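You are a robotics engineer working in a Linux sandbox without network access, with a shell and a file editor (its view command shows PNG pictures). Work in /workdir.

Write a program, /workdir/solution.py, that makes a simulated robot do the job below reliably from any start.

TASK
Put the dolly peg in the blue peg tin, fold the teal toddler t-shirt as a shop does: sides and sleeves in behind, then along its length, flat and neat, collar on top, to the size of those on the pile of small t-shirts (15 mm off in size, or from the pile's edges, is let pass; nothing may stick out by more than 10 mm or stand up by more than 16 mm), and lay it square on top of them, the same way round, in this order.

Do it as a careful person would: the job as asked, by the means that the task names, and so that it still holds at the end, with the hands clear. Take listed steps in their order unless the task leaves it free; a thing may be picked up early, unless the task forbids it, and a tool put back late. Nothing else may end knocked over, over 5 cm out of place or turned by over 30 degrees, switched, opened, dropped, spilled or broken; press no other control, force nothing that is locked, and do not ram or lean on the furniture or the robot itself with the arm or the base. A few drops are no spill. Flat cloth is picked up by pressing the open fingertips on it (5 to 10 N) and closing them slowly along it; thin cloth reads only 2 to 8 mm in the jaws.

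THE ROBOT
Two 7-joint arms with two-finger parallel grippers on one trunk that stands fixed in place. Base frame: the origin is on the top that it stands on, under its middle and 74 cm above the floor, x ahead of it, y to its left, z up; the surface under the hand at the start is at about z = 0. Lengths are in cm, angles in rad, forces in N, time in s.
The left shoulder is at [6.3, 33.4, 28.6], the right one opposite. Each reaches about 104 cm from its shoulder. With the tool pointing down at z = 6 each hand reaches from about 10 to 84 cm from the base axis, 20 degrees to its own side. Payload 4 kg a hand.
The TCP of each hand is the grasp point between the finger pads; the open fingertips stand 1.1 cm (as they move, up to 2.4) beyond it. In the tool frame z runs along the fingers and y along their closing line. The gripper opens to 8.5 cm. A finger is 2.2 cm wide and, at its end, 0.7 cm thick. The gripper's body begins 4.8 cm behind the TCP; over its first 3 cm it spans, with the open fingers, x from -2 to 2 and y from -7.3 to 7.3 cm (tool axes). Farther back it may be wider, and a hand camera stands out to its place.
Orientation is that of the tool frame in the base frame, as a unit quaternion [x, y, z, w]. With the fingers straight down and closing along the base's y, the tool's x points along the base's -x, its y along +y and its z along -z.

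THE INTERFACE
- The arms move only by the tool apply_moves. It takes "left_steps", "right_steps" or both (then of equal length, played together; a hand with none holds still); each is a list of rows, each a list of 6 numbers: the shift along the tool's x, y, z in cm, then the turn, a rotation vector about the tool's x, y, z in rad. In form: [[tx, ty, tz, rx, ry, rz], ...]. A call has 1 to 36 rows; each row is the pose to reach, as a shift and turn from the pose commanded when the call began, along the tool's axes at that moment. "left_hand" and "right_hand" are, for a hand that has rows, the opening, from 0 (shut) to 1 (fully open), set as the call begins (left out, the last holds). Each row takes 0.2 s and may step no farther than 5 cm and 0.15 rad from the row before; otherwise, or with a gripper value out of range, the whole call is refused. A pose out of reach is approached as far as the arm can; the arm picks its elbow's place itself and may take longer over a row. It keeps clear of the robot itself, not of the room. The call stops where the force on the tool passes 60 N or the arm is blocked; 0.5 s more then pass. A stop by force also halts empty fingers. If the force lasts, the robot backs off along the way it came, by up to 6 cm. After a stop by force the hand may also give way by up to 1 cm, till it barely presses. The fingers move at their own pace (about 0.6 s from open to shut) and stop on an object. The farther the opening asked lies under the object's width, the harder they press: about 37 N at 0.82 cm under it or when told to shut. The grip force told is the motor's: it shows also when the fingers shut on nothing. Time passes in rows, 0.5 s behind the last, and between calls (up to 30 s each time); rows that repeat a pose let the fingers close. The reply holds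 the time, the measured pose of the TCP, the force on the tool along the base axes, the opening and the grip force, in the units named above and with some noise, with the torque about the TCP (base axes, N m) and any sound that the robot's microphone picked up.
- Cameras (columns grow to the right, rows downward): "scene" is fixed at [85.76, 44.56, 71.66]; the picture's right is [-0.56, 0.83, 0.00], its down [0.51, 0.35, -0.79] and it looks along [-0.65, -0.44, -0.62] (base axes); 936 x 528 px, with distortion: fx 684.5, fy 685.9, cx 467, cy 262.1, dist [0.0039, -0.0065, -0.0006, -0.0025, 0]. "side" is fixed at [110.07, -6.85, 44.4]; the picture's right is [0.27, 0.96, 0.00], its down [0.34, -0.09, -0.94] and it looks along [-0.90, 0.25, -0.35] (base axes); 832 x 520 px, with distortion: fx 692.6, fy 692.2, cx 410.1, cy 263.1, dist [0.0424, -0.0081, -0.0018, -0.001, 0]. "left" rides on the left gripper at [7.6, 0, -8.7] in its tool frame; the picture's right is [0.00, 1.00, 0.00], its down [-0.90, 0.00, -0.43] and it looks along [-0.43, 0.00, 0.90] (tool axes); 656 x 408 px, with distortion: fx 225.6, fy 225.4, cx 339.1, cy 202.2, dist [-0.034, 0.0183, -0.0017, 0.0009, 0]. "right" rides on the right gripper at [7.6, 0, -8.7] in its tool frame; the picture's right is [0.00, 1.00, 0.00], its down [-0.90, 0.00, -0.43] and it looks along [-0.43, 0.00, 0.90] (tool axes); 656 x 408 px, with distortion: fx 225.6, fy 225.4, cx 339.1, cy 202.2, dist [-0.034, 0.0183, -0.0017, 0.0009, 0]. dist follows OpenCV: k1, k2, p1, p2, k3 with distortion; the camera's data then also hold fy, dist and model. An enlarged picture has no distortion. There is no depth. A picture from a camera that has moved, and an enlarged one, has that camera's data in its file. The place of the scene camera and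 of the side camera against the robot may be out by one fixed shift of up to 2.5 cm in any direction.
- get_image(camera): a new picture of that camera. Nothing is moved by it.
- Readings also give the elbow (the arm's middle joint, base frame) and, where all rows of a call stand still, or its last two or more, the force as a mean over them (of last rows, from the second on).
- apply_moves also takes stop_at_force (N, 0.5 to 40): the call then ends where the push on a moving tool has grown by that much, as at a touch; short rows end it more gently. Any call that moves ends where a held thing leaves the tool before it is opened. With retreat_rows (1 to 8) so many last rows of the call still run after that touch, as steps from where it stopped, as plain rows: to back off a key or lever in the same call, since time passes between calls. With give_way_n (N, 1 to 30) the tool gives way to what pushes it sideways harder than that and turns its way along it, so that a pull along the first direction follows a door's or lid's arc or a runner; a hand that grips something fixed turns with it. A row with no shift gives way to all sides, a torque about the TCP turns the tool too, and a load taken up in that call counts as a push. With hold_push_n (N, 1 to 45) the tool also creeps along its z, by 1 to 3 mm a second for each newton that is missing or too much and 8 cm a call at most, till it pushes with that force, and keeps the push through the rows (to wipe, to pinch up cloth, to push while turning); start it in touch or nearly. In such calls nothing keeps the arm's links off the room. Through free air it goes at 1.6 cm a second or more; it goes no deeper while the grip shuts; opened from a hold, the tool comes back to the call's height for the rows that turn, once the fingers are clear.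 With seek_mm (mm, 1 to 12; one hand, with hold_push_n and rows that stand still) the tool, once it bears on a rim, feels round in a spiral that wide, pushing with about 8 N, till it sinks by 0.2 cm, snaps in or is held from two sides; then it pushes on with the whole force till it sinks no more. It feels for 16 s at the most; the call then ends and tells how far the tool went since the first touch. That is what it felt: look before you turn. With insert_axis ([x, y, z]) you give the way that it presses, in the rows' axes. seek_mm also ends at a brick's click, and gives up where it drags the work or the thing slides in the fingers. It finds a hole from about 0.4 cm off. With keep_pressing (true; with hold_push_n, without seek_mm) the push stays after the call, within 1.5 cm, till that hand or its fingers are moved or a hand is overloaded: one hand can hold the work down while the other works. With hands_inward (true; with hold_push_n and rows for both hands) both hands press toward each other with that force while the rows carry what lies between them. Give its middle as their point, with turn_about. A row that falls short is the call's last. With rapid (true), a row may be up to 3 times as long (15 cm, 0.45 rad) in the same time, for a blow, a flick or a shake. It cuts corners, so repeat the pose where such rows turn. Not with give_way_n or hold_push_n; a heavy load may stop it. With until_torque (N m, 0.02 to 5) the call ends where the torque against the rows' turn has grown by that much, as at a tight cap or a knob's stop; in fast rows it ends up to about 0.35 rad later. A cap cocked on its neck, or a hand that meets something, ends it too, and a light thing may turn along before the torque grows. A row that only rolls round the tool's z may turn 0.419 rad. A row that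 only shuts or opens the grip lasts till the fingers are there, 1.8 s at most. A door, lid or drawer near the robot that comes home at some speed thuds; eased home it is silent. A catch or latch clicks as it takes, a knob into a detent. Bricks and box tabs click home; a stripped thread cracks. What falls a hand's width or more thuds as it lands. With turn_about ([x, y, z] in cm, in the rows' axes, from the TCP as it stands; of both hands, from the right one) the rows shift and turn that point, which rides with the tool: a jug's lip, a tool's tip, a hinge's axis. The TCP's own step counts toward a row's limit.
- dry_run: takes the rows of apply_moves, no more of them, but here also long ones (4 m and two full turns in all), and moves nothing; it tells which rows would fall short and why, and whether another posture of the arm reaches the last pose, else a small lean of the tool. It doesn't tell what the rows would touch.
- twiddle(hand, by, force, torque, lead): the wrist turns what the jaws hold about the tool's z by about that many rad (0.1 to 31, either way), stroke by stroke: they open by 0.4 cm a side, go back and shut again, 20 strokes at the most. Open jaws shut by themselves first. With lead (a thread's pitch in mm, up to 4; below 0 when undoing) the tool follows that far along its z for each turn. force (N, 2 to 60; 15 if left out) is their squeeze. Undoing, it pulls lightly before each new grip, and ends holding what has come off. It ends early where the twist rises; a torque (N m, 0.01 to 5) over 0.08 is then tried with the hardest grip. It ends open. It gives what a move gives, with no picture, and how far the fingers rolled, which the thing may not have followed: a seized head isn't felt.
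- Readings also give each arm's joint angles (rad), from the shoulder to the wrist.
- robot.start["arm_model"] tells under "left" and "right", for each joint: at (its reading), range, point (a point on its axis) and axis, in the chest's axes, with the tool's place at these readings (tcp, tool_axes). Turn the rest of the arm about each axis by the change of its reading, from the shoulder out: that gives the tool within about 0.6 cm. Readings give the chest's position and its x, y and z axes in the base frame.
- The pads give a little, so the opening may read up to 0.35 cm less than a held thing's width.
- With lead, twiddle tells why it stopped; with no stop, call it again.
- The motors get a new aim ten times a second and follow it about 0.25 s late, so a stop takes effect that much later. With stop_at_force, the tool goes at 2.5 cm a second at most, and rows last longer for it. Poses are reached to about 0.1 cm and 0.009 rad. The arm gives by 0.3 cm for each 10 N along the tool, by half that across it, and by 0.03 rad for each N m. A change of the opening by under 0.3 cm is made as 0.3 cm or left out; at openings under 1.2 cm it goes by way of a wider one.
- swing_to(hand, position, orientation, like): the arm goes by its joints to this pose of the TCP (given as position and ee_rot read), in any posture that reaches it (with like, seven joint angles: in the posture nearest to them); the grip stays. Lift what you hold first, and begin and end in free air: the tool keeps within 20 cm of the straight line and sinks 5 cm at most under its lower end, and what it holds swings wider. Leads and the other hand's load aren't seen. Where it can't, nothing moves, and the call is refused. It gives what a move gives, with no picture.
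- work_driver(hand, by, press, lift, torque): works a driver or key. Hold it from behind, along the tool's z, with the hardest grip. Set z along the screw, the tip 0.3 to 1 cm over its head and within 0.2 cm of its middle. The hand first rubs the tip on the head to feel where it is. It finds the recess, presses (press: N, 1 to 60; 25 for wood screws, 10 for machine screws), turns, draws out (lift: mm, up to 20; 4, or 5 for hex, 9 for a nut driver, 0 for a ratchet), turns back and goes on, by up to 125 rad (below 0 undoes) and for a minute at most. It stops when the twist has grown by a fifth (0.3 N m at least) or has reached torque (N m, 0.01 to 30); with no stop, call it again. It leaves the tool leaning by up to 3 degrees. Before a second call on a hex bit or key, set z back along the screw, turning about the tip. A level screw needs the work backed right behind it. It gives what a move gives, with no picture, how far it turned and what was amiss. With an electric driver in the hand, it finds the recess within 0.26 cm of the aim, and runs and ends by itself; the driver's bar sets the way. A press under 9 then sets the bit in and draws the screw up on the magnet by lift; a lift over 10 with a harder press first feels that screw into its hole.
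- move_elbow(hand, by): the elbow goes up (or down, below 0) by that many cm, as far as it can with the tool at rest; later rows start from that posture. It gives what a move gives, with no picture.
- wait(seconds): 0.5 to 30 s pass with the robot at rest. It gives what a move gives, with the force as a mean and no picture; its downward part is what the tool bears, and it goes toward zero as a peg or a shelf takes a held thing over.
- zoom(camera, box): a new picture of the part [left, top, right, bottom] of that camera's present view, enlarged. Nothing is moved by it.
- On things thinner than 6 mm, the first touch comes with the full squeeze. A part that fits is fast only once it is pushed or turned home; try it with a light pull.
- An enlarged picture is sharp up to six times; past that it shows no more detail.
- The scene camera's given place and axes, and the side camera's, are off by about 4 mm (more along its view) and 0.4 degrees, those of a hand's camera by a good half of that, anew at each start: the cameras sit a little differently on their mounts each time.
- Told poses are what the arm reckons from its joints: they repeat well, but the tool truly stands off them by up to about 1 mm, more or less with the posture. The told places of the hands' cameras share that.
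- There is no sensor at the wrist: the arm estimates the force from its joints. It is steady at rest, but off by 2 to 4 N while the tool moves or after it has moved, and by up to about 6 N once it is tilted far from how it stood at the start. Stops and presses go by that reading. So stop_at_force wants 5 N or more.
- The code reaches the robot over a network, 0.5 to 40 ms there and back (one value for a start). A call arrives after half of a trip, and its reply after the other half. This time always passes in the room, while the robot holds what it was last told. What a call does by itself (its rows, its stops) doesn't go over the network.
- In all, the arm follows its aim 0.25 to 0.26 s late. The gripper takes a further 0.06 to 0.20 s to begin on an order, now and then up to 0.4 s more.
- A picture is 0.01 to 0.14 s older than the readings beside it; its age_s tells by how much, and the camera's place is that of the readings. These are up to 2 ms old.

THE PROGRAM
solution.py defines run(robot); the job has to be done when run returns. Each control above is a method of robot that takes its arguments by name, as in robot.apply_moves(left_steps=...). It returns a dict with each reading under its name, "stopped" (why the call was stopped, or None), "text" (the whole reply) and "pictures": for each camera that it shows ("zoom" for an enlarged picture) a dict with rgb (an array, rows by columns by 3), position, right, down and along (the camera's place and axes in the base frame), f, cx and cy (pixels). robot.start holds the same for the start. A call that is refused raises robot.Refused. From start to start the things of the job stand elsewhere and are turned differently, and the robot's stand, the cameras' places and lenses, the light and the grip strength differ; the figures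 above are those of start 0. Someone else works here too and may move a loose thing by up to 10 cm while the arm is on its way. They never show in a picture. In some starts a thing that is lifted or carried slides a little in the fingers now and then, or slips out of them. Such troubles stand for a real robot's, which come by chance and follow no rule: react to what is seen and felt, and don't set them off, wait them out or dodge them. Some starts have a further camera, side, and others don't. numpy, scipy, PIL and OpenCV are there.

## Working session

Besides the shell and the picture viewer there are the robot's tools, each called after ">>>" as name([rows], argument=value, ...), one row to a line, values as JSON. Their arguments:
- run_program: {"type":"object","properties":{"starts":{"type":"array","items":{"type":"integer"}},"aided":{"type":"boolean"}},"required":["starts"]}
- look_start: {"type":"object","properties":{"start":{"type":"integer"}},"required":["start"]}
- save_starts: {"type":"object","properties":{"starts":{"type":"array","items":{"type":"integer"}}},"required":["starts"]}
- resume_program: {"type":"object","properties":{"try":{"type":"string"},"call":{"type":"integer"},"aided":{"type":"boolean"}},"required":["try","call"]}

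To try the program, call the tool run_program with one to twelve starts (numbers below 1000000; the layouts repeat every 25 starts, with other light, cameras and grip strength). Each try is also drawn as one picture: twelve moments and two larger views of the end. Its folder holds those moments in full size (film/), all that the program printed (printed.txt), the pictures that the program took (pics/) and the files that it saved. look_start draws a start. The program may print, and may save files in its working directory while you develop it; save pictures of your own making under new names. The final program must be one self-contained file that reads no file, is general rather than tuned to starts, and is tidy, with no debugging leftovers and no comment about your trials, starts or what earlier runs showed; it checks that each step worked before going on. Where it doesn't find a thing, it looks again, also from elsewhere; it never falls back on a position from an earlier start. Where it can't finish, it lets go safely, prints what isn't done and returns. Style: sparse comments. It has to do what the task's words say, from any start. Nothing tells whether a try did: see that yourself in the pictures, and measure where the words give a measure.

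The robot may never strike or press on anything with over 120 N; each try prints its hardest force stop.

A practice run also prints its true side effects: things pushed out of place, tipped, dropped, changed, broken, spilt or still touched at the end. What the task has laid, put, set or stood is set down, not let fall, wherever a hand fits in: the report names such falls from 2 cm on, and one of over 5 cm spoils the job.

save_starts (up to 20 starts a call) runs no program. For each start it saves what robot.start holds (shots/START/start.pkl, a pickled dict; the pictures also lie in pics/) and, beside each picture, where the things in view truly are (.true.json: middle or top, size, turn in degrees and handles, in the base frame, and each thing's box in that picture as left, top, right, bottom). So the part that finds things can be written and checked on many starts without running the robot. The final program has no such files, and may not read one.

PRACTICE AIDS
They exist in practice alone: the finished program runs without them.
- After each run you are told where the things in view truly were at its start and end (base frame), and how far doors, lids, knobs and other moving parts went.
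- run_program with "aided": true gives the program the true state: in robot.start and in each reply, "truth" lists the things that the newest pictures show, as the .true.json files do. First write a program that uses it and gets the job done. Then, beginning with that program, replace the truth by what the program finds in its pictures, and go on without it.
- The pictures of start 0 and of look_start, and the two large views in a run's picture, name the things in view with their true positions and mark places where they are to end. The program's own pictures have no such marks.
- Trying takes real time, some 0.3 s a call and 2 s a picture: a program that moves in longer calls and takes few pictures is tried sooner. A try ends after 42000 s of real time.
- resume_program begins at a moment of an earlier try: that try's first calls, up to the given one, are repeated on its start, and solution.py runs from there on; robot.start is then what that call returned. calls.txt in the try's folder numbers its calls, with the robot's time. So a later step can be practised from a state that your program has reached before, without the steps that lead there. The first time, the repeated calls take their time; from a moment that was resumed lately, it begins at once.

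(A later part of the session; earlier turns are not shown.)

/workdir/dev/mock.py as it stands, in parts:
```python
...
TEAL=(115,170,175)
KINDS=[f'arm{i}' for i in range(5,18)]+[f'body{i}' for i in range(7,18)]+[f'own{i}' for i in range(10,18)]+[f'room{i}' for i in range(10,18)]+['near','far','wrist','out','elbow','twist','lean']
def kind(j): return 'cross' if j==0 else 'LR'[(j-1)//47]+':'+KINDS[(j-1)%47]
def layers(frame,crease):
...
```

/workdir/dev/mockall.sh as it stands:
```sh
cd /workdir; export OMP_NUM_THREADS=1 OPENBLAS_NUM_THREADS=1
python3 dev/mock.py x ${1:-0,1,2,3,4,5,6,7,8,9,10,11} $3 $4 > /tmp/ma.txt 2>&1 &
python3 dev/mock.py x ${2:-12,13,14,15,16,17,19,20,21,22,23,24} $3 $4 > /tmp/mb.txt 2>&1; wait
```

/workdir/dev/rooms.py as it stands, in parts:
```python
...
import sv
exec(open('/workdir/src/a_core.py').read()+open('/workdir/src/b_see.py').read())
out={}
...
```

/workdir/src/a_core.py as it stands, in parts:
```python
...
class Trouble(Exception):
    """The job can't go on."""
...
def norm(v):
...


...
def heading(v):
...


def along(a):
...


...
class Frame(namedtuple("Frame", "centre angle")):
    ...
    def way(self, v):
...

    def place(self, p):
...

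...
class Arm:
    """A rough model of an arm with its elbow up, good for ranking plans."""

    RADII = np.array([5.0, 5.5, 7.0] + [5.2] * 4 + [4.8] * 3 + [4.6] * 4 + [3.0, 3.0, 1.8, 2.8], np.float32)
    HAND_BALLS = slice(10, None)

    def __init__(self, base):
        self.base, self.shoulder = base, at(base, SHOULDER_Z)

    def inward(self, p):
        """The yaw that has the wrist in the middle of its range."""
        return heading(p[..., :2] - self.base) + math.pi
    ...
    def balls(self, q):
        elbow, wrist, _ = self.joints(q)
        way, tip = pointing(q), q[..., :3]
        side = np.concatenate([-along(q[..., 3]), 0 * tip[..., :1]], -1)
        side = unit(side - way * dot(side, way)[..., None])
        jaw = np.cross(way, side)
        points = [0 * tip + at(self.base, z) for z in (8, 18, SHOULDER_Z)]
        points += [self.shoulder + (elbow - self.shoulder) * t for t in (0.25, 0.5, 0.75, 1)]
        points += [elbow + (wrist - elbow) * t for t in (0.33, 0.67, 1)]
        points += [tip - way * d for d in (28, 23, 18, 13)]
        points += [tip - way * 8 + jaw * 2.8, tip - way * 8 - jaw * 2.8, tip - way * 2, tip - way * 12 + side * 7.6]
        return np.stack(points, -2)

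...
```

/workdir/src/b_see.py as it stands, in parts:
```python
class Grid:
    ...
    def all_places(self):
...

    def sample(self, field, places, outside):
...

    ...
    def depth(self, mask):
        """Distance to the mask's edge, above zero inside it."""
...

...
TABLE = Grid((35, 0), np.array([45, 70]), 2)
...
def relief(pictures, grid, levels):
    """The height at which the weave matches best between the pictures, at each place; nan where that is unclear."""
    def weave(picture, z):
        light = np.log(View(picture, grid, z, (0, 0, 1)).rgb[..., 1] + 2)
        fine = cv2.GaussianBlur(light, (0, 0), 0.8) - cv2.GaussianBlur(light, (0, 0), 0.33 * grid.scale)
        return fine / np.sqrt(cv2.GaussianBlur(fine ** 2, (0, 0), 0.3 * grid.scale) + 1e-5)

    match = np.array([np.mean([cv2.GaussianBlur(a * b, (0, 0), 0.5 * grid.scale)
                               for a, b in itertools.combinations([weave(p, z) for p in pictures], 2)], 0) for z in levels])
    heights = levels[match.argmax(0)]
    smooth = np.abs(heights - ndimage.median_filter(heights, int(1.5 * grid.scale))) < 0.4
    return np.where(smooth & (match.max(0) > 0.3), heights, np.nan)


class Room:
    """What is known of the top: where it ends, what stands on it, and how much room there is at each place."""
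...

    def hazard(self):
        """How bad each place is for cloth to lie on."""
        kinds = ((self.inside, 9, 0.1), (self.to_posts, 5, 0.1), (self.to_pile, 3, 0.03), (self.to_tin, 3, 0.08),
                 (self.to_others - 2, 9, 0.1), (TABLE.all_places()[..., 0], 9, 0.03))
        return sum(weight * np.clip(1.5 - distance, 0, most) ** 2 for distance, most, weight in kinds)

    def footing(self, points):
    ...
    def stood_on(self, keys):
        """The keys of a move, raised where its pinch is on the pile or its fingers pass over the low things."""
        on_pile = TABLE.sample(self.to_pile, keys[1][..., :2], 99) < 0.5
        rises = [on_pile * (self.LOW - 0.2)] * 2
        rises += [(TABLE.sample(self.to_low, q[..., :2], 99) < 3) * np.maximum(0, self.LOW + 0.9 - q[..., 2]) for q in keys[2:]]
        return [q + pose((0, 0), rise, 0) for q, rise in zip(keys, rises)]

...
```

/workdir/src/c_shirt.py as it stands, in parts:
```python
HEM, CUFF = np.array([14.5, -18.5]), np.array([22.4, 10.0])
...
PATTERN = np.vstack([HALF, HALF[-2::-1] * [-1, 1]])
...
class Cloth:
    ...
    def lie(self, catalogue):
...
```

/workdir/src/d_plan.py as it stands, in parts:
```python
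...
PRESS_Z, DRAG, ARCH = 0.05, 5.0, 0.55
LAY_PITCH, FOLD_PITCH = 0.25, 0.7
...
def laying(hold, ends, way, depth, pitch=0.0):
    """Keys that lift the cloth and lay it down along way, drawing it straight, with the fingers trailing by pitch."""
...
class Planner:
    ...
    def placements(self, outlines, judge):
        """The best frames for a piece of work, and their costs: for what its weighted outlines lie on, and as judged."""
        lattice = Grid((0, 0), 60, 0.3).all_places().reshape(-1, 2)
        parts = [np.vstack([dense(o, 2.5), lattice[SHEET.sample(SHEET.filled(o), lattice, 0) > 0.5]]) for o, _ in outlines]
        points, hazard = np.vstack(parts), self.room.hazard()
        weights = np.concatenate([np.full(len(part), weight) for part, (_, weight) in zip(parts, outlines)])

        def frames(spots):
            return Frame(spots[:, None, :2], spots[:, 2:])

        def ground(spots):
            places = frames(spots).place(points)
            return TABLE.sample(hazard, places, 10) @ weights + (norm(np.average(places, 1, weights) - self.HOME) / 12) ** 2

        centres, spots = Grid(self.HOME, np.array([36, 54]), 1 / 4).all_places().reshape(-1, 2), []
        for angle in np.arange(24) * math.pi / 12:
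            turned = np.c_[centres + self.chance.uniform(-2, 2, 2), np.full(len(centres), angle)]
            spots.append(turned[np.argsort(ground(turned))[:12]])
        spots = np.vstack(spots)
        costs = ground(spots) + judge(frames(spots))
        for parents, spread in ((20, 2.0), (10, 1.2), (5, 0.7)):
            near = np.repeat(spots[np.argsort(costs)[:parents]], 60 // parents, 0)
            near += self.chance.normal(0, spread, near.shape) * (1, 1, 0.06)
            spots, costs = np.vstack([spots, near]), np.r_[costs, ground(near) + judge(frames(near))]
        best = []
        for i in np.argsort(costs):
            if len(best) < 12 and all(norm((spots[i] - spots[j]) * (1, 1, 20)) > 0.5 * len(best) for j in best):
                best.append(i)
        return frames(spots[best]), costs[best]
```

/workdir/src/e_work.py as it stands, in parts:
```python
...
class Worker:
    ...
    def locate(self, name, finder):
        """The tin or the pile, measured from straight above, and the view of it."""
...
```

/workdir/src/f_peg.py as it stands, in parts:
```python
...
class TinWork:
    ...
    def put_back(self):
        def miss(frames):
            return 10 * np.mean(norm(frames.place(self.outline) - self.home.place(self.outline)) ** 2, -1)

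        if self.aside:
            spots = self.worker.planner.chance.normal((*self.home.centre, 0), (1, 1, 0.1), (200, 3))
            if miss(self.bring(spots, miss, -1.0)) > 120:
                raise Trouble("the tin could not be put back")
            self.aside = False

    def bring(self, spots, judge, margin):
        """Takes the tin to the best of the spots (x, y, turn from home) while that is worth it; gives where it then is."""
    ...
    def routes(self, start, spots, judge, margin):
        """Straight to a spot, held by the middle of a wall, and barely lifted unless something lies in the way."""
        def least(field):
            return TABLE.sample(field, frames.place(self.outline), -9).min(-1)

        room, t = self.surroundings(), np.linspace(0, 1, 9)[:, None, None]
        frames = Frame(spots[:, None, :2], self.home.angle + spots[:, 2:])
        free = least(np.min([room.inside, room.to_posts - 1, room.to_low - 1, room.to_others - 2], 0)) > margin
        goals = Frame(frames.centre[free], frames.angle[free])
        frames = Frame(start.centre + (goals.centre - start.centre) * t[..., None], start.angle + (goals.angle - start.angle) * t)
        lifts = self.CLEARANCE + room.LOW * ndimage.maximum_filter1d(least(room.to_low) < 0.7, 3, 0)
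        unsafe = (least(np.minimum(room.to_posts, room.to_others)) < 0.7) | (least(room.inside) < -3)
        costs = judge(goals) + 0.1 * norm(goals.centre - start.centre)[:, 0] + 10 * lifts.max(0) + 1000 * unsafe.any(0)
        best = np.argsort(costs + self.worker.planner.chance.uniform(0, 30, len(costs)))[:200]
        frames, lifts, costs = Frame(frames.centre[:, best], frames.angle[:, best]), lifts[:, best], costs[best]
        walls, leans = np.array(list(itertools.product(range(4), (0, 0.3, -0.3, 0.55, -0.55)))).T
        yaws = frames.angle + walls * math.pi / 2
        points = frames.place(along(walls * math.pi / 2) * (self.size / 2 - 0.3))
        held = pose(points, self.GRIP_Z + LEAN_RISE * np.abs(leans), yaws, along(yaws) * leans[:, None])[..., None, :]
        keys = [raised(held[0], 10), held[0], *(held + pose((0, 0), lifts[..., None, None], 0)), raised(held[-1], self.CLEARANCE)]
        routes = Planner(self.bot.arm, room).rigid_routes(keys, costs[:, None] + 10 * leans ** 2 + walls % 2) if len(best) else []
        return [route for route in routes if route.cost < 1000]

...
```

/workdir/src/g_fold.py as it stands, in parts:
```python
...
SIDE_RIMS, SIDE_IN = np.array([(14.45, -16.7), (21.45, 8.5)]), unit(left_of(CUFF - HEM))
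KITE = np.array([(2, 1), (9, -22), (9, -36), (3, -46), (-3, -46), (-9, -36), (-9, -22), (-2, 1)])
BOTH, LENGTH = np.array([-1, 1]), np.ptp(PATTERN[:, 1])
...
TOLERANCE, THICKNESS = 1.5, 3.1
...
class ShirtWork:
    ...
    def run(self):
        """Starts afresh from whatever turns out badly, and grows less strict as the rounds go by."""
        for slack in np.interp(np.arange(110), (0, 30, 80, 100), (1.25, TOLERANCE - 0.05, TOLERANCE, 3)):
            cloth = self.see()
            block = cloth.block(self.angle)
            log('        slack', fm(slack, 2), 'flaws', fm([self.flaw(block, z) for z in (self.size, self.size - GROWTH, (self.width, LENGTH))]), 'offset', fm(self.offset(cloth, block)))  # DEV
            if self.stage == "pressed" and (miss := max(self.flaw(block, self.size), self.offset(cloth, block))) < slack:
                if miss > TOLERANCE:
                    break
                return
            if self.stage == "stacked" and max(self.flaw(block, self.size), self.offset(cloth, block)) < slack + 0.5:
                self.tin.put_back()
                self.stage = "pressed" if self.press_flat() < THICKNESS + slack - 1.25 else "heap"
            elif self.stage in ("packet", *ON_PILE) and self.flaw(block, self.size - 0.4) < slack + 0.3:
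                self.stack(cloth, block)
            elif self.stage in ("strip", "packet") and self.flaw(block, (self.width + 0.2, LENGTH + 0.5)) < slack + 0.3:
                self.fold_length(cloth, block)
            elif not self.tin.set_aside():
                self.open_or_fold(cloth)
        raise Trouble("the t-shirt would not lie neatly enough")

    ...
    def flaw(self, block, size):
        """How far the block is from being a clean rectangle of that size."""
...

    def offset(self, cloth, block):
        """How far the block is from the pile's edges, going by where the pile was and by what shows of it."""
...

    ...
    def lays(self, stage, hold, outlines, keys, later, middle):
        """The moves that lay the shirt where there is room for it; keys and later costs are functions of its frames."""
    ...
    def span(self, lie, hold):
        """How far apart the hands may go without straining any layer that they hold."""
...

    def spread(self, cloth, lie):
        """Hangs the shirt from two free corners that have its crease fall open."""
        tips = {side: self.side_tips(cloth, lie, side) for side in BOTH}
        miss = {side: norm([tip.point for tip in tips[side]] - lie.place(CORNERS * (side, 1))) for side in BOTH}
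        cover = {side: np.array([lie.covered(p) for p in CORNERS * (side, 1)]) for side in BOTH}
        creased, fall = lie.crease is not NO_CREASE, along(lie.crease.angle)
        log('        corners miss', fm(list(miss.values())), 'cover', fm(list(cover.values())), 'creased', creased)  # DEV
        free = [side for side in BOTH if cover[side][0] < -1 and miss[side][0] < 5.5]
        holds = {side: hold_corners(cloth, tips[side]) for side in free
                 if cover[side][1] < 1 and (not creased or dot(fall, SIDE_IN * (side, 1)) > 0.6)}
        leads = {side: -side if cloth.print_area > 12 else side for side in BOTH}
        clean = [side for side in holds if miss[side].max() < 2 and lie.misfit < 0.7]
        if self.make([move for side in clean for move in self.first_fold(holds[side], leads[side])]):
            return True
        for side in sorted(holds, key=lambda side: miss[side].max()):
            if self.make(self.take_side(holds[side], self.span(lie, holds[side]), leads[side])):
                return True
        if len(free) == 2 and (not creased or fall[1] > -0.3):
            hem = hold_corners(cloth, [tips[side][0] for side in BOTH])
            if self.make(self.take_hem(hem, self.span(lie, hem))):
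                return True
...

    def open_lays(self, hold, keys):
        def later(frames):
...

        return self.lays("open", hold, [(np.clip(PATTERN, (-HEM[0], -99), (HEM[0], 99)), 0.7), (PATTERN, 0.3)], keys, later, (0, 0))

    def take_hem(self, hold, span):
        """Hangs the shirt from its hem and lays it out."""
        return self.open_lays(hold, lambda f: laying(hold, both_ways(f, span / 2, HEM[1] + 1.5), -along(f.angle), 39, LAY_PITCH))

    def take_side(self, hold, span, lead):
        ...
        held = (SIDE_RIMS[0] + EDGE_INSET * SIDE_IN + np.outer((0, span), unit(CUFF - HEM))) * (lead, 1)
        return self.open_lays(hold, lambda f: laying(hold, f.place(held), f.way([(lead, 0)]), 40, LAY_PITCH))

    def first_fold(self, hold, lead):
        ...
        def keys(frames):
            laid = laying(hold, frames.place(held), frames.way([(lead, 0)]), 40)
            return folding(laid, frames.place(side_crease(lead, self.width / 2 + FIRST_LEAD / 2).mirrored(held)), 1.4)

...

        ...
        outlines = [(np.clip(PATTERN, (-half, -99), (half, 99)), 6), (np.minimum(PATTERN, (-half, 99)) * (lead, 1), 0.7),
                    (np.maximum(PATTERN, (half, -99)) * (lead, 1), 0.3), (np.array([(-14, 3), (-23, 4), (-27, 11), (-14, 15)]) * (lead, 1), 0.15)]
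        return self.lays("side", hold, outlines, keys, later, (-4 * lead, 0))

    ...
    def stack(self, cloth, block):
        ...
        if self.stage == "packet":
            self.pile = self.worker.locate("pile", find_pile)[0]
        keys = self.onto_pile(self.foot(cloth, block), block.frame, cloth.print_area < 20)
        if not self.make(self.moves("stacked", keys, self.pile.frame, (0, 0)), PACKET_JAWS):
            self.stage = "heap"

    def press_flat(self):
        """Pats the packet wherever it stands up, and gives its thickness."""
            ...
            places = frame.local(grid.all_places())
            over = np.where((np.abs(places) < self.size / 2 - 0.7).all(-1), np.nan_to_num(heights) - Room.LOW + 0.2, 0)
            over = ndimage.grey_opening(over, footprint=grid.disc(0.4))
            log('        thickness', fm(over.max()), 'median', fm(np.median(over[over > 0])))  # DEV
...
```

View /workdir/v/s.jpg

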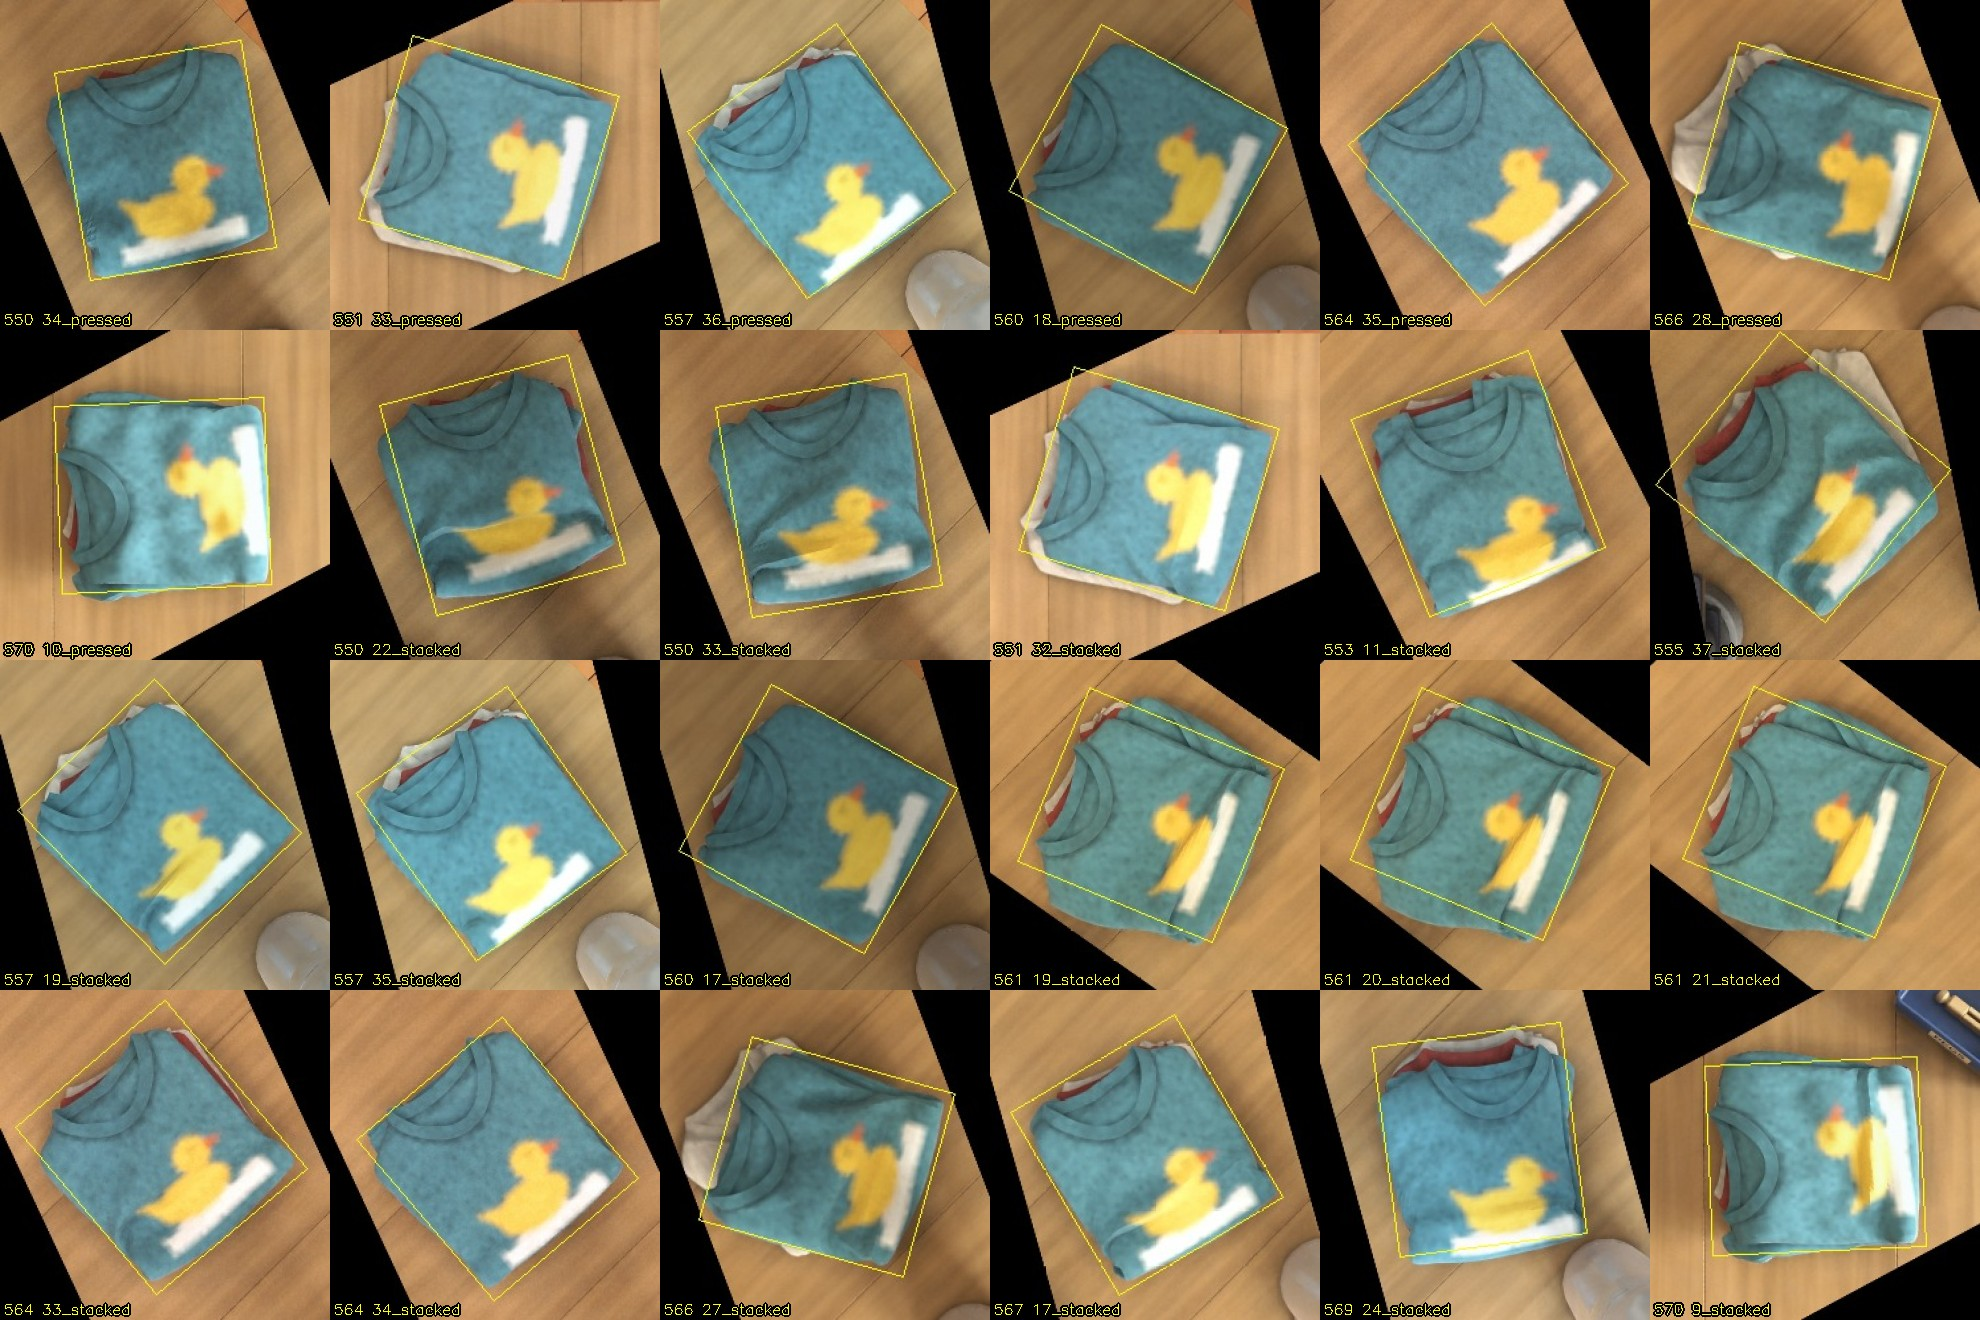

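```bash
cd /workdir; mkdir -p old5; cp src/* old5/; python3 - <<'E'
import re
def sub(f,a,b,n=1):
    s=open('src/'+f).read(); assert s.count(a)>=1,(f,a); assert n==0 or s.count(a)==n,(f,a,s.count(a)); open('src/'+f,'w').write(s.replace(a,b))
# finger balls
sub('a_core.py','[3.0, 3.0, 1.8, 2.8]','[3.0, 3.0, 1.6, 1.6, 2.8]')
sub('a_core.py','''        points += [tip - way * 8 + jaw * 2.8, tip - way * 8 - jaw * 2.8, tip - way * 2, tip - way * 12 + side * 7.6]
''','''        points += [tip - way * d + jaw * aside for d, aside in ((8, 2.8), (8, -2.8), (2.5, 1.5), (2.5, -1.5))]
        points += [tip - way * 12 + side * 7.6]
''')
sub('b_see.py','''    def hazard(self):
        """How bad each place is for cloth to lie on."""
        kinds = ((self.inside, 9, 0.1), (self.to_posts, 5, 0.1), (self.to_pile, 3, 0.03), (self.to_tin, 3, 0.08),
                 (self.to_others - 2, 9, 0.1), (TABLE.all_places()[..., 0], 9, 0.03))
        return sum(weight * np.clip(1.5 - distance, 0, most) ** 2 for distance, most, weight in kinds)
''','''    def hazards(self):
        """How bad each place is for cloth to be drawn over, where it catches on things, and to be left lying on."""
        snags = np.clip(2 - np.min([self.to_low, self.to_posts + 1, self.to_others - 2], 0), 0, 4) ** 2
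        beyond, behind = (np.clip(1.5 - distance, 0, 9) ** 2 for distance in (self.inside, TABLE.all_places()[..., 0]))
        return 0.25 * snags, 0.1 * beyond + 0.03 * behind
''')
sub('b_see.py','q[..., :2], 99) < 3) *','q[..., :2], 99) < 4) *')
sub('d_plan.py','''        """The best frames for a piece of work, and their costs: for what its weighted outlines lie on, and as judged."""''',
'''        """The best frames for a piece of work, and their costs. Each outline's weight tells how much it needs the top under it."""''')
sub('d_plan.py','points, hazard = np.vstack(parts), self.room.hazard()','points, (snags, falls) = np.vstack(parts), self.room.hazards()')
sub('d_plan.py','''            return TABLE.sample(hazard, places, 10) @ weights + (norm(np.average(places, 1, weights) - self.HOME) / 12) ** 2
''','''            return (TABLE.sample(snags, places, 0).sum(-1) + TABLE.sample(falls, places, 10) @ weights
                    + (norm(np.average(places, 1, weights) - self.HOME) / 12) ** 2)
''')
sub('d_plan.py','np.array([36, 54]), 1 / 4)','np.array([36, 54]), 1 / 3)')
sub('d_plan.py','turned = np.c_[centres + self.chance.uniform(-2, 2, 2), np.full(len(centres), angle)]','turned = np.c_[centres + self.chance.uniform(-1.5, 1.5, 2), np.full(len(centres), angle)]')
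sub('d_plan.py','spots.append(turned[np.argsort(ground(turned))[:12]])','spots.append(turned[np.argsort(ground(turned))[np.arange(12) * np.arange(6, 18) // 6]])')
sub('d_plan.py','((20, 2.0), (10, 1.2), (5, 0.7))','((20, 2.0), (15, 1.5), (10, 1.0), (5, 0.6))')
sub('g_fold.py','''KITE = np''','''SIDE_WAY = -along(heading(SIDE_IN) + 0.13)
KITE = np''')
sub('g_fold.py','f.way([(lead, 0)]), 40, LAY_PITCH))','f.way([SIDE_WAY * (lead, 1)]), 41, LAY_PITCH))')
sub('g_fold.py','frames.way([(lead, 0)]), 40)','frames.way([SIDE_WAY * (lead, 1)]), 41)')
sub('g_fold.py','def open_lays(self, hold, keys):','def open_lays(self, hold, way, keys):')
sub('g_fold.py','''        return self.lays("open", hold, [(np.clip(PATTERN, (-HEM[0], -99), (HEM[0], 99)), 0.7), (PATTERN, 0.3)], keys, later, (0, 0))
''','''        outlines = [(np.clip(PATTERN, (-HEM[0], -99), (HEM[0], 99)), 0.7), (PATTERN, 0.3), (PATTERN - DRAG * np.array(way), 0)]
        return self.lays("open", hold, outlines, keys, later, (0, 0))
''')
sub('g_fold.py','self.open_lays(hold, lambda f: laying(hold, both_ways','self.open_lays(hold, (0, -1), lambda f: laying(hold, both_ways')
sub('g_fold.py','self.open_lays(hold, lambda f: laying(hold, f.place(held)','self.open_lays(hold, (lead, 0), lambda f: laying(hold, f.place(held)')
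sub('g_fold.py','''(np.array([(-14, 3), (-23, 4), (-27, 11), (-14, 15)]) * (lead, 1), 0.15)]''','''(PATTERN - (DRAG * lead, 0), 0.03)]''')
sub('g_fold.py','''if miss[side].max() < 2 and lie.misfit < 0.7]''','''if miss[side].max() < 2 and self.span(lie, holds[side]) > 23.5]''')
# flow
sub('g_fold.py','''            if self.stage == "pressed" and (miss := max(self.flaw(block, self.size), self.offset(cloth, block))) < slack:
                if miss > TOLERANCE:
                    break
                return
            if self.stage == "stacked" and max(self.flaw(block, self.size), self.offset(cloth, block)) < slack + 0.5:
                self.tin.put_back()
                self.stage = "pressed" if self.press_flat() < THICKNESS + slack - 1.25 else "heap"
''','''            miss = max(self.flaw(block, self.size), self.offset(cloth, block))
            if self.stage == "pressed" and miss < slack + 0.1 * checked:
                if self.tin.aside:
                    self.tin.put_back()
                    checked = True
                elif miss > TOLERANCE:
                    break
                else:
                    return
            elif self.stage == "stacked" and miss < slack + 0.8:
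                self.stage = "pressed" if self.press_flat(cloth) < THICKNESS + slack - 1.25 else "heap"
''')
sub('g_fold.py','''        for slack in np.interp(''','''        checked = False
        for slack in np.interp(''')
sub('g_fold.py','def press_flat(self):','def press_flat(self, cloth):')
sub('g_fold.py','''            over = np.where((np.abs(places) < self.size / 2 - 0.7).all(-1), np.nan_to_num(heights) - Room.LOW + 0.2, 0)
''','''            over = np.where(cloth.depth(grid.all_places()) > 0.5, np.nan_to_num(heights) - Room.LOW + 0.2, 0)
''')
sub('g_fold.py','''            self.pile = self.worker.locate("pile", find_pile)[0]
        keys''','''            try:
                self.pile = self.worker.locate("pile", find_pile)[0]
            except Trouble:
                self.stage = "heap"
                return
        keys''')
sub('b_see.py','''    smooth = np.abs(heights - ndimage.median_filter(heights, int(1.5 * grid.scale))) < 0.4
    return np.where(smooth & (match.max(0) > 0.3), heights, np.nan)
''','''    smooth = np.abs(heights - ndimage.median_filter(heights, int(1.5 * grid.scale))) < 0.4
    sure = smooth & (match.max(0) > 0.3) & (ndimage.morphological_gradient(heights, 3) < 1)
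    labels = ndimage.label(sure)[0]
    return np.where(sure & (np.bincount(labels.ravel())[labels] > 25 * grid.scale ** 2), heights, np.nan)
''')
# tin
sub('f_peg.py','''        if self.aside:
            spots = self.worker.planner.chance.normal((*self.home.centre, 0), (1, 1, 0.1), (200, 3))
            if miss(self.bring(spots, miss, -1.0)) > 120:
                raise Trouble("the tin could not be put back")
            self.aside = False
''','''        for spread in (1, 8, 1, 16, 1, 24, 1) * self.aside:
            spots = self.worker.planner.chance.normal((*self.home.centre, 0), (spread, spread, 0.1 * spread ** 0.5), (200, 3))
            self.aside = miss(self.bring(spots, miss, -1.0)) > 100
            if not self.aside:
                break
        if self.aside:
            raise Trouble("the tin could not be put back")
''')
sub('f_peg.py','room.to_others)) < 0.7) |','room.to_others)) < margin + 1.3) |')
sub('e9.py',"[f'arm{i}' for i in range(5,18)]+[f'body{i}' for i in range(7,18)]+[f'own{i}' for i in range(10,18)]+[f'room{i}' for i in range(10,18)]","[f'arm{i}' for i in range(5,19)]+[f'body{i}' for i in range(7,19)]+[f'own{i}' for i in range(10,19)]+[f'room{i}' for i in range(10,19)]")
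sub('e9.py',"//47]+':'+KINDS[(j-1)%47]","//51]+':'+KINDS[(j-1)%51]")
s=open('dev/mock.py').read().replace(',18)]',',19)]').replace('//47]','//51]').replace('%47]','%51]'); open('dev/mock.py','w').write(s)
E
python3 -c "
import numpy as np; print(np.arange(12)*np.arange(6,18)//6)"; time sh dev/mockall.sh 0,5,17,1 16,14,19,7 nopeg; cat /tmp/ma.txt /tmp/mb.txt | grep -v "tin " | cut -c1-150
```

```text
[ 0  1  2  4  6  9 12 15 18 22 26 31]
layout 0
  kite      1.0 (ground 0 own 2 later 0) at [12. 12.]  162 hands (1,) pinch lean [0.08] max [0.43] end [0.] 7.1s
  hung      0.2 (ground 1 own 0 later 0) at [21. 16.]  156 hands (0, 1) pinch lean [0. 0.] max [0.09 0.13] end [0.06 0.01] 8.0s
  cuffs     0.3 (ground 1 own 0 later 0) at [36. -2.]  293 hands (0, 1) pinch lean [0.   0.01] max [0.1  0.17] end [0. 0.] 7.2s
  open      1.2 (ground 1 own 0 later 0) at [30. 10.]   12 hands (0, 1) pinch lean [0.01 0.01] max [0.44 0.38] end [0.44 0.21] 7.7s
  side      2.5 (ground 3 own 1 later 5) at [30. 12.]  147 hands (1, 0) pinch lean [0.   0.01] max [0.77 0.7 ] end [0.69 0.7 ] 19.6s
  strip     0.1  at [30. 12.]  147 hands (1, 0) pinch lean [0. 0.] max [0.7 0.7] end [0.7 0.7] 0.6s
  packet   17.5  at [29. 12.]  147 hands (1, 0) pinch lean [0.21 0.1 ] max [0.72 0.98] end [0.72 0.84] 0.4s
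  stacked   1.7  at [ 28. -19.]   25 hands (1, 0) pinch lean [0.13 0.11] max [0.19 0.45] end [0.17 0.44] 0.6s
0 done calls 225 sim 332 cpu 55
layout 5
  kite      0.5 (ground 0 own 0 later 0) at [ 9. 12.]  163 hands (1,) pinch lean [0.01] max [0.44] end [0.] 8.1s
  hung      0.6 (ground 5 own 0 later 0) at [25. -3.]  216 hands (0, 1) pinch lean [0.03 0.  ] max [0.19 0.26] end [0.18 0.  ] 8.6s
  cuffs     0.5 (ground 5 own 0 later 1) at [26. -6.]  221 hands (0, 1) pinch lean [0. 0.] max [0.19 0.29] end [0.06 0.  ] 7.4s
  open      0.8 (ground 15 own 0 later 10) at [39.  4.]  320 hands (1, 0) pinch lean [0.   0.01] max [0.26 0.56] end [0.25 0.19] 8.5s
  side      1.1 (ground 67 own 0 later 33) at [37.  2.]  295 hands (0, 1) pinch lean [0.01 0.01] max [0.7  0.69] end [0.7  0.69] 20.5s
  strip     0.2  at [37.  2.]  295 hands (0, 1) pinch lean [0. 0.] max [0.7 0.6] end [0.7  0.59] 0.5s
  packet    1.8  at [38.  1.]  295 hands (0, 1) pinch lean [0.11 0.13] max [0.26 0.77] end [0.22 0.77] 0.3s
  stacked: NO ROUTE
      best 1.5 cross key 0 of 13 [[32.5, -3.8, 8.0, 3.7, 0.7, 0.1], [44.8, 2.0, 8.0, 6.7, 0.2, 0.2]]
      best 1.5 cross key 0 of 13 [[32.5, -3.8, 8.0, 0.4, 0.1, 0.1], [44.8, 2.0, 8.0, 6.6, -0.1, -0.1]]
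  kite      0.4 (ground 0 own 0 later 0) at [ 9. 13.]  162 hands (1,) pinch lean [0.01] max [0.39] end [0.] 4.3s
  hung      0.5 (ground 6 own 0 later 0) at [25. -3.]  218 hands (0, 1) pinch lean [0.01 0.  ] max [0.2  0.28] end [0.15 0.  ] 8.7s
  cuffs     0.5 (ground 6 own 0 later 0) at [26. -5.]  223 hands (0, 1) pinch lean [0. 0.] max [0.23 0.31] end [0.07 0.  ] 7.6s
  open      1.1 (ground 17 own 0 later 8) at [37.  6.]  122 hands (1, 0) pinch lean [0.   0.01] max [0.28 0.25] end [0.25 0.23] 8.5s
  side      3.7 (ground 32 own 5 later 3) at [36. 11.]  133 hands (1, 0) pinch lean [0.01 0.  ] max [0.7 0.7] end [0.7 0.7] 20.5s
  strip     0.1  at [36. 11.]  133 hands (1, 0) pinch lean [0. 0.] max [0.67 0.7 ] end [0.67 0.7 ] 0.5s
5 TROUBLE too many calls 232 sim 373 cpu 104
layout 17
  kite      0.6 (ground 0 own 0 later 0) at [10. 13.]  162 hands (1,) pinch lean [0.] max [0.41] end [0.] 7.6s
  hung      0.9 (ground 7 own 0 later 0) at [24. -2.]  230 hands (0, 1) pinch lean [0.03 0.  ] max [0.37 0.36] end [0.11 0.  ] 9.8s
  cuffs     0.8 (ground 9 own 0 later 1) at [25. -4.]  225 hands (0, 1) pinch lean [0.01 0.  ] max [0.29 0.32] end [0.1 0. ] 7.7s
  open      1.5 (ground 17 own 1 later 8) at [38.  5.]  127 hands (1, 0) pinch lean [0.   0.01] max [0.3  0.25] end [0.25 0.23] 9.3s
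  side      2.7 (ground 35 own 4 later 3) at [38. 10.]  134 hands (1, 0) pinch lean [0.01 0.  ] max [0.7 0.7] end [0.7 0.7] 21.1s
  strip     0.1  at [38. 10.]  134 hands (1, 0) pinch lean [0. 0.] max [0.66 0.7 ] end [0.66 0.7 ] 0.6s
  packet    2.5  at [37. 10.]  134 hands (1, 0) pinch lean [0.13 0.11] max [0.64 0.67] end [0.64 0.63] 0.4s
  stacked   2.9  at [ 19. -14.]   31 hands (1, 0) pinch lean [0.13 0.11] max [0.31 0.65] end [0.31 0.64] 0.5s
17 done calls 223 sim 329 cpu 60
layout 1
  kite      0.4 (ground 0 own 0 later 0) at [50. 17.]   34 hands (0,) pinch lean [0.] max [0.21] end [0.] 9.3s
  hung      0.5 (ground 1 own 0 later 0) at [37.  0.]  310 hands (1, 0) pinch lean [0.02 0.  ] max [0.22 0.29] end [0.03 0.  ] 8.9s
  cuffs     0.3 (ground 1 own 0 later 0) at [37.  0.]  308 hands (1, 0) pinch lean [0. 0.] max [0.02 0.26] end [0.02 0.  ] 7.6s
  open      2.2 (ground 6 own 1 later 5) at [21. 13.]  305 hands (0, 1) pinch lean [0.06 0.  ] max [0.36 0.31] end [0.36 0.25] 9.4s
  side: NO ROUTE
      best 1.0 L:elbow key 3 of 21 [[10.9, 13.3, 43.3, 4.8, -0.2, 0.1], [19.5, -11.2, 46.7, 5.1, -0.1, 0.1]]
      best 1.0 L:elbow key 3 of 21 [[11.2, 13.5, 43.3, 4.8, -0.2, 0.1], [19.8, -10.9, 46.7, 5.1, -0.1, 0.1]]
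  side      8.6 (ground 9 own 7 later 20) at [27. 15.]  326 hands (0, 1) pinch lean [0.31 0.  ] max [0.79 0.69] end [0.79 0.69] 21.8s
  strip     3.7  at [27. 14.]  326 hands (0, 1) pinch lean [0.17 0.  ] max [0.91 0.58] end [0.91 0.54] 0.6s
  packet    6.0  at [28. 14.]  326 hands (0, 1) pinch lean [0.67 0.01] max [0.71 0.7 ] end [0.68 0.68] 0.4s
  stacked: NO ROUTE
      best 1.5 cross key 7 of 13 [[61.2, 4.7, 22.3, -0.1, -0.1, -0.0], [48.5, 9.5, 22.3, 2.6, 0.4, 0.4]]
      best 1.5 cross key 7 of 13 [[61.2, 4.7, 22.3, -0.1, -0.1, 0.0], [48.5, 9.5, 22.3, 5.9, 0.3, 0.2]]
  kite      0.8 (ground 0 own 0 later 0) at [39. 25.]   70 hands (0,) pinch lean [0.] max [0.35] end [0.] 5.3s
  hung      0.5 (ground 1 own 0 later 0) at [36.  1.]  305 hands (1, 0) pinch lean [0.03 0.01] max [0.26 0.23] end [0.01 0.  ] 9.3s
  cuffs     0.8 (ground 1 own 0 later 0) at [39.  2.]  310 hands (1, 0) pinch lean [0.03 0.02] max [0.25 0.32] end [0. 0.] 8.2s
  open      2.8 (ground 5 own 1 later 4) at [20. 11.]  306 hands (0, 1) pinch lean [0.06 0.  ] max [0.43 0.29] end [0.43 0.22] 9.7s
  side     31.4 (ground 4 own 19 later 5) at [19.  8.]  297 hands (0, 1) pinch lean [0.48 0.03] max [0.9 0.7] end [0.9 0.7] 23.5s
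  strip: NO ROUTE
      best 1.0 L:near key 8 of 9 [[13.8, 23.8, 4.8, 2.3, 0.7, 0.4], [19.1, -1.3, 4.8, 2.3, 0.5, 0.2]]
      best 1.5 L:body9 key 8 of 9 [[13.8, 23.8, 4.8, -0.7, 0.6, 0.5], [19.1, -1.3, 4.8, 2.3, 0.5, 0.2]]
  side      8.1 (ground 9 own 7 later 25) at [26. 16.]  327 hands (0, 1) pinch lean [0.24 0.  ] max [0.79 0.69] end [0.79 0.69] 12.0s
1 TROUBLE too many calls 234 sim 362 cpu 126
layout 16
  kite      1.2 (ground 0 own 3 later 0) at [14. 13.]  162 hands (1,) pinch lean [0.07] max [0.49] end [0.] 7.0s
  hung      1.5 (ground 4 own 1 later 0) at [26.  1.]  242 hands (0, 1) pinch lean [0.03 0.  ] max [0.48 0.52] end [0.12 0.  ] 8.2s
  cuffs     1.0 (ground 4 own 1 later 0) at [12. 28.]  150 hands (0, 1) pinch lean [0.16 0.  ] max [0.32 0.14] end [0.15 0.14] 7.3s
  open      2.7 (ground 4 own 1 later 1) at [23. 17.]   25 hands (1, 0) pinch lean [0. 0.] max [0.49 0.52] end [0.18 0.48] 8.0s
  side      3.2 (ground 7 own 2 later 14) at [30. 13.]  152 hands (1, 0) pinch lean [0. 0.] max [0.82 0.7 ] end [0.66 0.7 ] 18.7s
  strip     0.1  at [30. 13.]  152 hands (1, 0) pinch lean [0.   0.01] max [0.7 0.7] end [0.7 0.7] 0.6s
  packet   25.0  at [30. 13.]  152 hands (1, 0) pinch lean [0.33 0.15] max [0.7  1.29] end [0.7  0.95] 0.4s
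  stacked   3.2  at [ 26. -13.]   60 hands (1, 0) pinch lean [0.33 0.33] max [0.33 0.35] end [0.27 0.31] 0.6s
16 done calls 225 sim 347 cpu 54
layout 14
  kite      0.6 (ground 1 own 0 later 0) at [ 7. 12.]  178 hands (0,) pinch lean [0.01] max [0.34] end [0.13] 8.1s
  hung      0.2 (ground 2 own 0 later 0) at [34.  2.]  296 hands (0, 1) pinch lean [0. 0.] max [0.14 0.15] end [0.   0.02] 8.1s
  cuffs     0.4 (ground 2 own 0 later 0) at [34.  1.]  297 hands (1, 0) pinch lean [0.09 0.01] max [0.13 0.16] end [0. 0.] 8.0s
  open      1.7 (ground 2 own 1 later 0) at [28. 13.]   21 hands (0, 1) pinch lean [0.03 0.02] max [0.44 0.46] end [0.39 0.21] 8.8s
  side      5.5 (ground 10 own 3 later 9) at [32. 17.]  159 hands (1, 0) pinch lean [0.04 0.13] max [0.7 0.7] end [0.7 0.7] 20.7s
  strip     0.5  at [31. 17.]  159 hands (1, 0) pinch lean [0. 0.] max [0.53 0.7 ] end [0.52 0.7 ] 0.5s
  packet: NO ROUTE
      best 1.2 L:own16 key 8 of 9 [[13.9, 30.6, 5.4, 1.3, -0.9, -0.3], [9.0, 17.9, 5.4, 7.5, 0.7, -0.3]]
      best 1.4 L:own17 key 8 of 9 [[13.9, 30.6, 5.4, 3.9, -0.6, -1.2], [9.0, 17.9, 5.4, 7.5, 0.6, -0.3]]
  packet    4.7  at [31. 17.]  159 hands (1, 0) pinch lean [0.13 0.11] max [0.61 0.8 ] end [0.61 0.8 ] 0.4s
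  stacked   2.8  at [ 29. -16.]   40 hands (1, 0) pinch lean [0.13 0.11] max [0.2  0.62] end [0.07 0.61] 0.5s
14 done calls 223 sim 319 cpu 58
layout 19
  kite      0.6 (ground 0 own 0 later 0) at [ 53. -11.]  325 hands (1,) pinch lean [0.01] max [0.25] end [0.] 5.0s
  hung      1.0 (ground 1 own 0 later 1) at [16. 13.]  165 hands (0, 1) pinch lean [0.09 0.  ] max [0.33 0.04] end [0.31 0.04] 8.4s
        out of reach cuffs [[22.7, 33.9], [38.3, -4.4]] 188.8
  kite      0.2 (ground 0 own 0 later 0) at [54. -9.]  330 hands (1,) pinch lean [0.] max [0.24] end [0.] 4.1s
  hung      1.6 (ground 1 own 1 later 0) at [24. -1.]  235 hands (0, 1) pinch lean [0.07 0.  ] max [0.48 0.41] end [0.17 0.  ] 8.1s
  cuffs     1.0 (ground 1 own 1 later 0) at [15. 13.]  165 hands (0, 1) pinch lean [0.11 0.  ] max [0.34 0.05] end [0.34 0.05] 7.7s
  open      2.1 (ground 2 own 1 later 0) at [25. 12.]   16 hands (1, 0) pinch lean [0. 0.] max [0.33 0.51] end [0.14 0.51] 8.1s
  side      6.2 (ground 4 own 4 later 5) at [31. 16.]  156 hands (1, 0) pinch lean [0.07 0.16] max [0.69 0.7 ] end [0.69 0.7 ] 20.5s
  strip     0.4  at [31. 16.]  156 hands (1, 0) pinch lean [0. 0.] max [0.57 0.7 ] end [0.56 0.7 ] 0.6s
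  packet: NO ROUTE
      best 1.1 L:own16 key 8 of 9 [[14.2, 30.8, 5.4, 1.2, -0.8, -0.3], [8.7, 18.4, 5.4, 7.4, 0.7, -0.3]]
      best 1.2 L:own17 key 8 of 9 [[14.2, 30.8, 5.4, 4.0, -0.5, -1.2], [8.7, 18.4, 5.4, 7.4, 0.6, -0.3]]
  packet    4.6  at [31. 16.]  156 hands (1, 0) pinch lean [0.13 0.11] max [0.61 0.83] end [0.61 0.83] 0.5s
  stacked   1.5  at [ 22. -19.]   10 hands (1, 0) pinch lean [0.13 0.11] max [0.4 0.3] end [0.4  0.29] 0.6s
19 done calls 194 sim 290 cpu 64
layout 7
  kite      1.0 (ground 0 own 1 later 0) at [ 9. 11.]  164 hands (1,) pinch lean [0.07] max [0.4] end [0.] 7.3s
  hung      0.9 (ground 5 own 0 later 0) at [23. -3.]  230 hands (0, 1) pinch lean [0.01 0.  ] max [0.39 0.34] end [0.14 0.  ] 8.8s
  cuffs     0.8 (ground 5 own 0 later 1) at [25. -4.]  225 hands (0, 1) pinch lean [0.01 0.  ] max [0.29 0.32] end [0.09 0.  ] 7.6s
  open      2.3 (ground 17 own 1 later 2) at [25. 10.]    8 hands (1, 0) pinch lean [0.   0.01] max [0.35 0.49] end [0.09 0.41] 8.5s
  side      6.0 (ground 26 own 6 later 4) at [37.  9.]  134 hands (1, 0) pinch lean [0.   0.01] max [0.7 0.7] end [0.7 0.7] 21.1s
  strip     0.1  at [37.  9.]  134 hands (1, 0) pinch lean [0. 0.] max [0.67 0.7 ] end [0.67 0.7 ] 0.6s
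  packet    2.3  at [36. 10.]  134 hands (1, 0) pinch lean [0.13 0.11] max [0.65 0.68] end [0.65 0.64] 0.4s
  stacked   3.6  at [ 21. -17.]   36 hands (1, 0) pinch lean [0.33 0.33] max [0.41 0.4 ] end [0.41 0.32] 0.6s
7 done calls 222 sim 334 cpu 58
real	5m45.882s
user	9m26.674s
sys	0m9.209s
```

```bash
cd /workdir; cat > dev/mv.py <<'E'
import sys,cv2,numpy as np
cv2.imwrite('/workdir/v/s.jpg',np.vstack([cv2.imread(f'/workdir/v/m{n}.png') for n in sys.argv[1].split(',')]),[1,90])
E
python3 dev/mv.py 0,5,17,1,16,14,19,7
```

```text
(no output)
```

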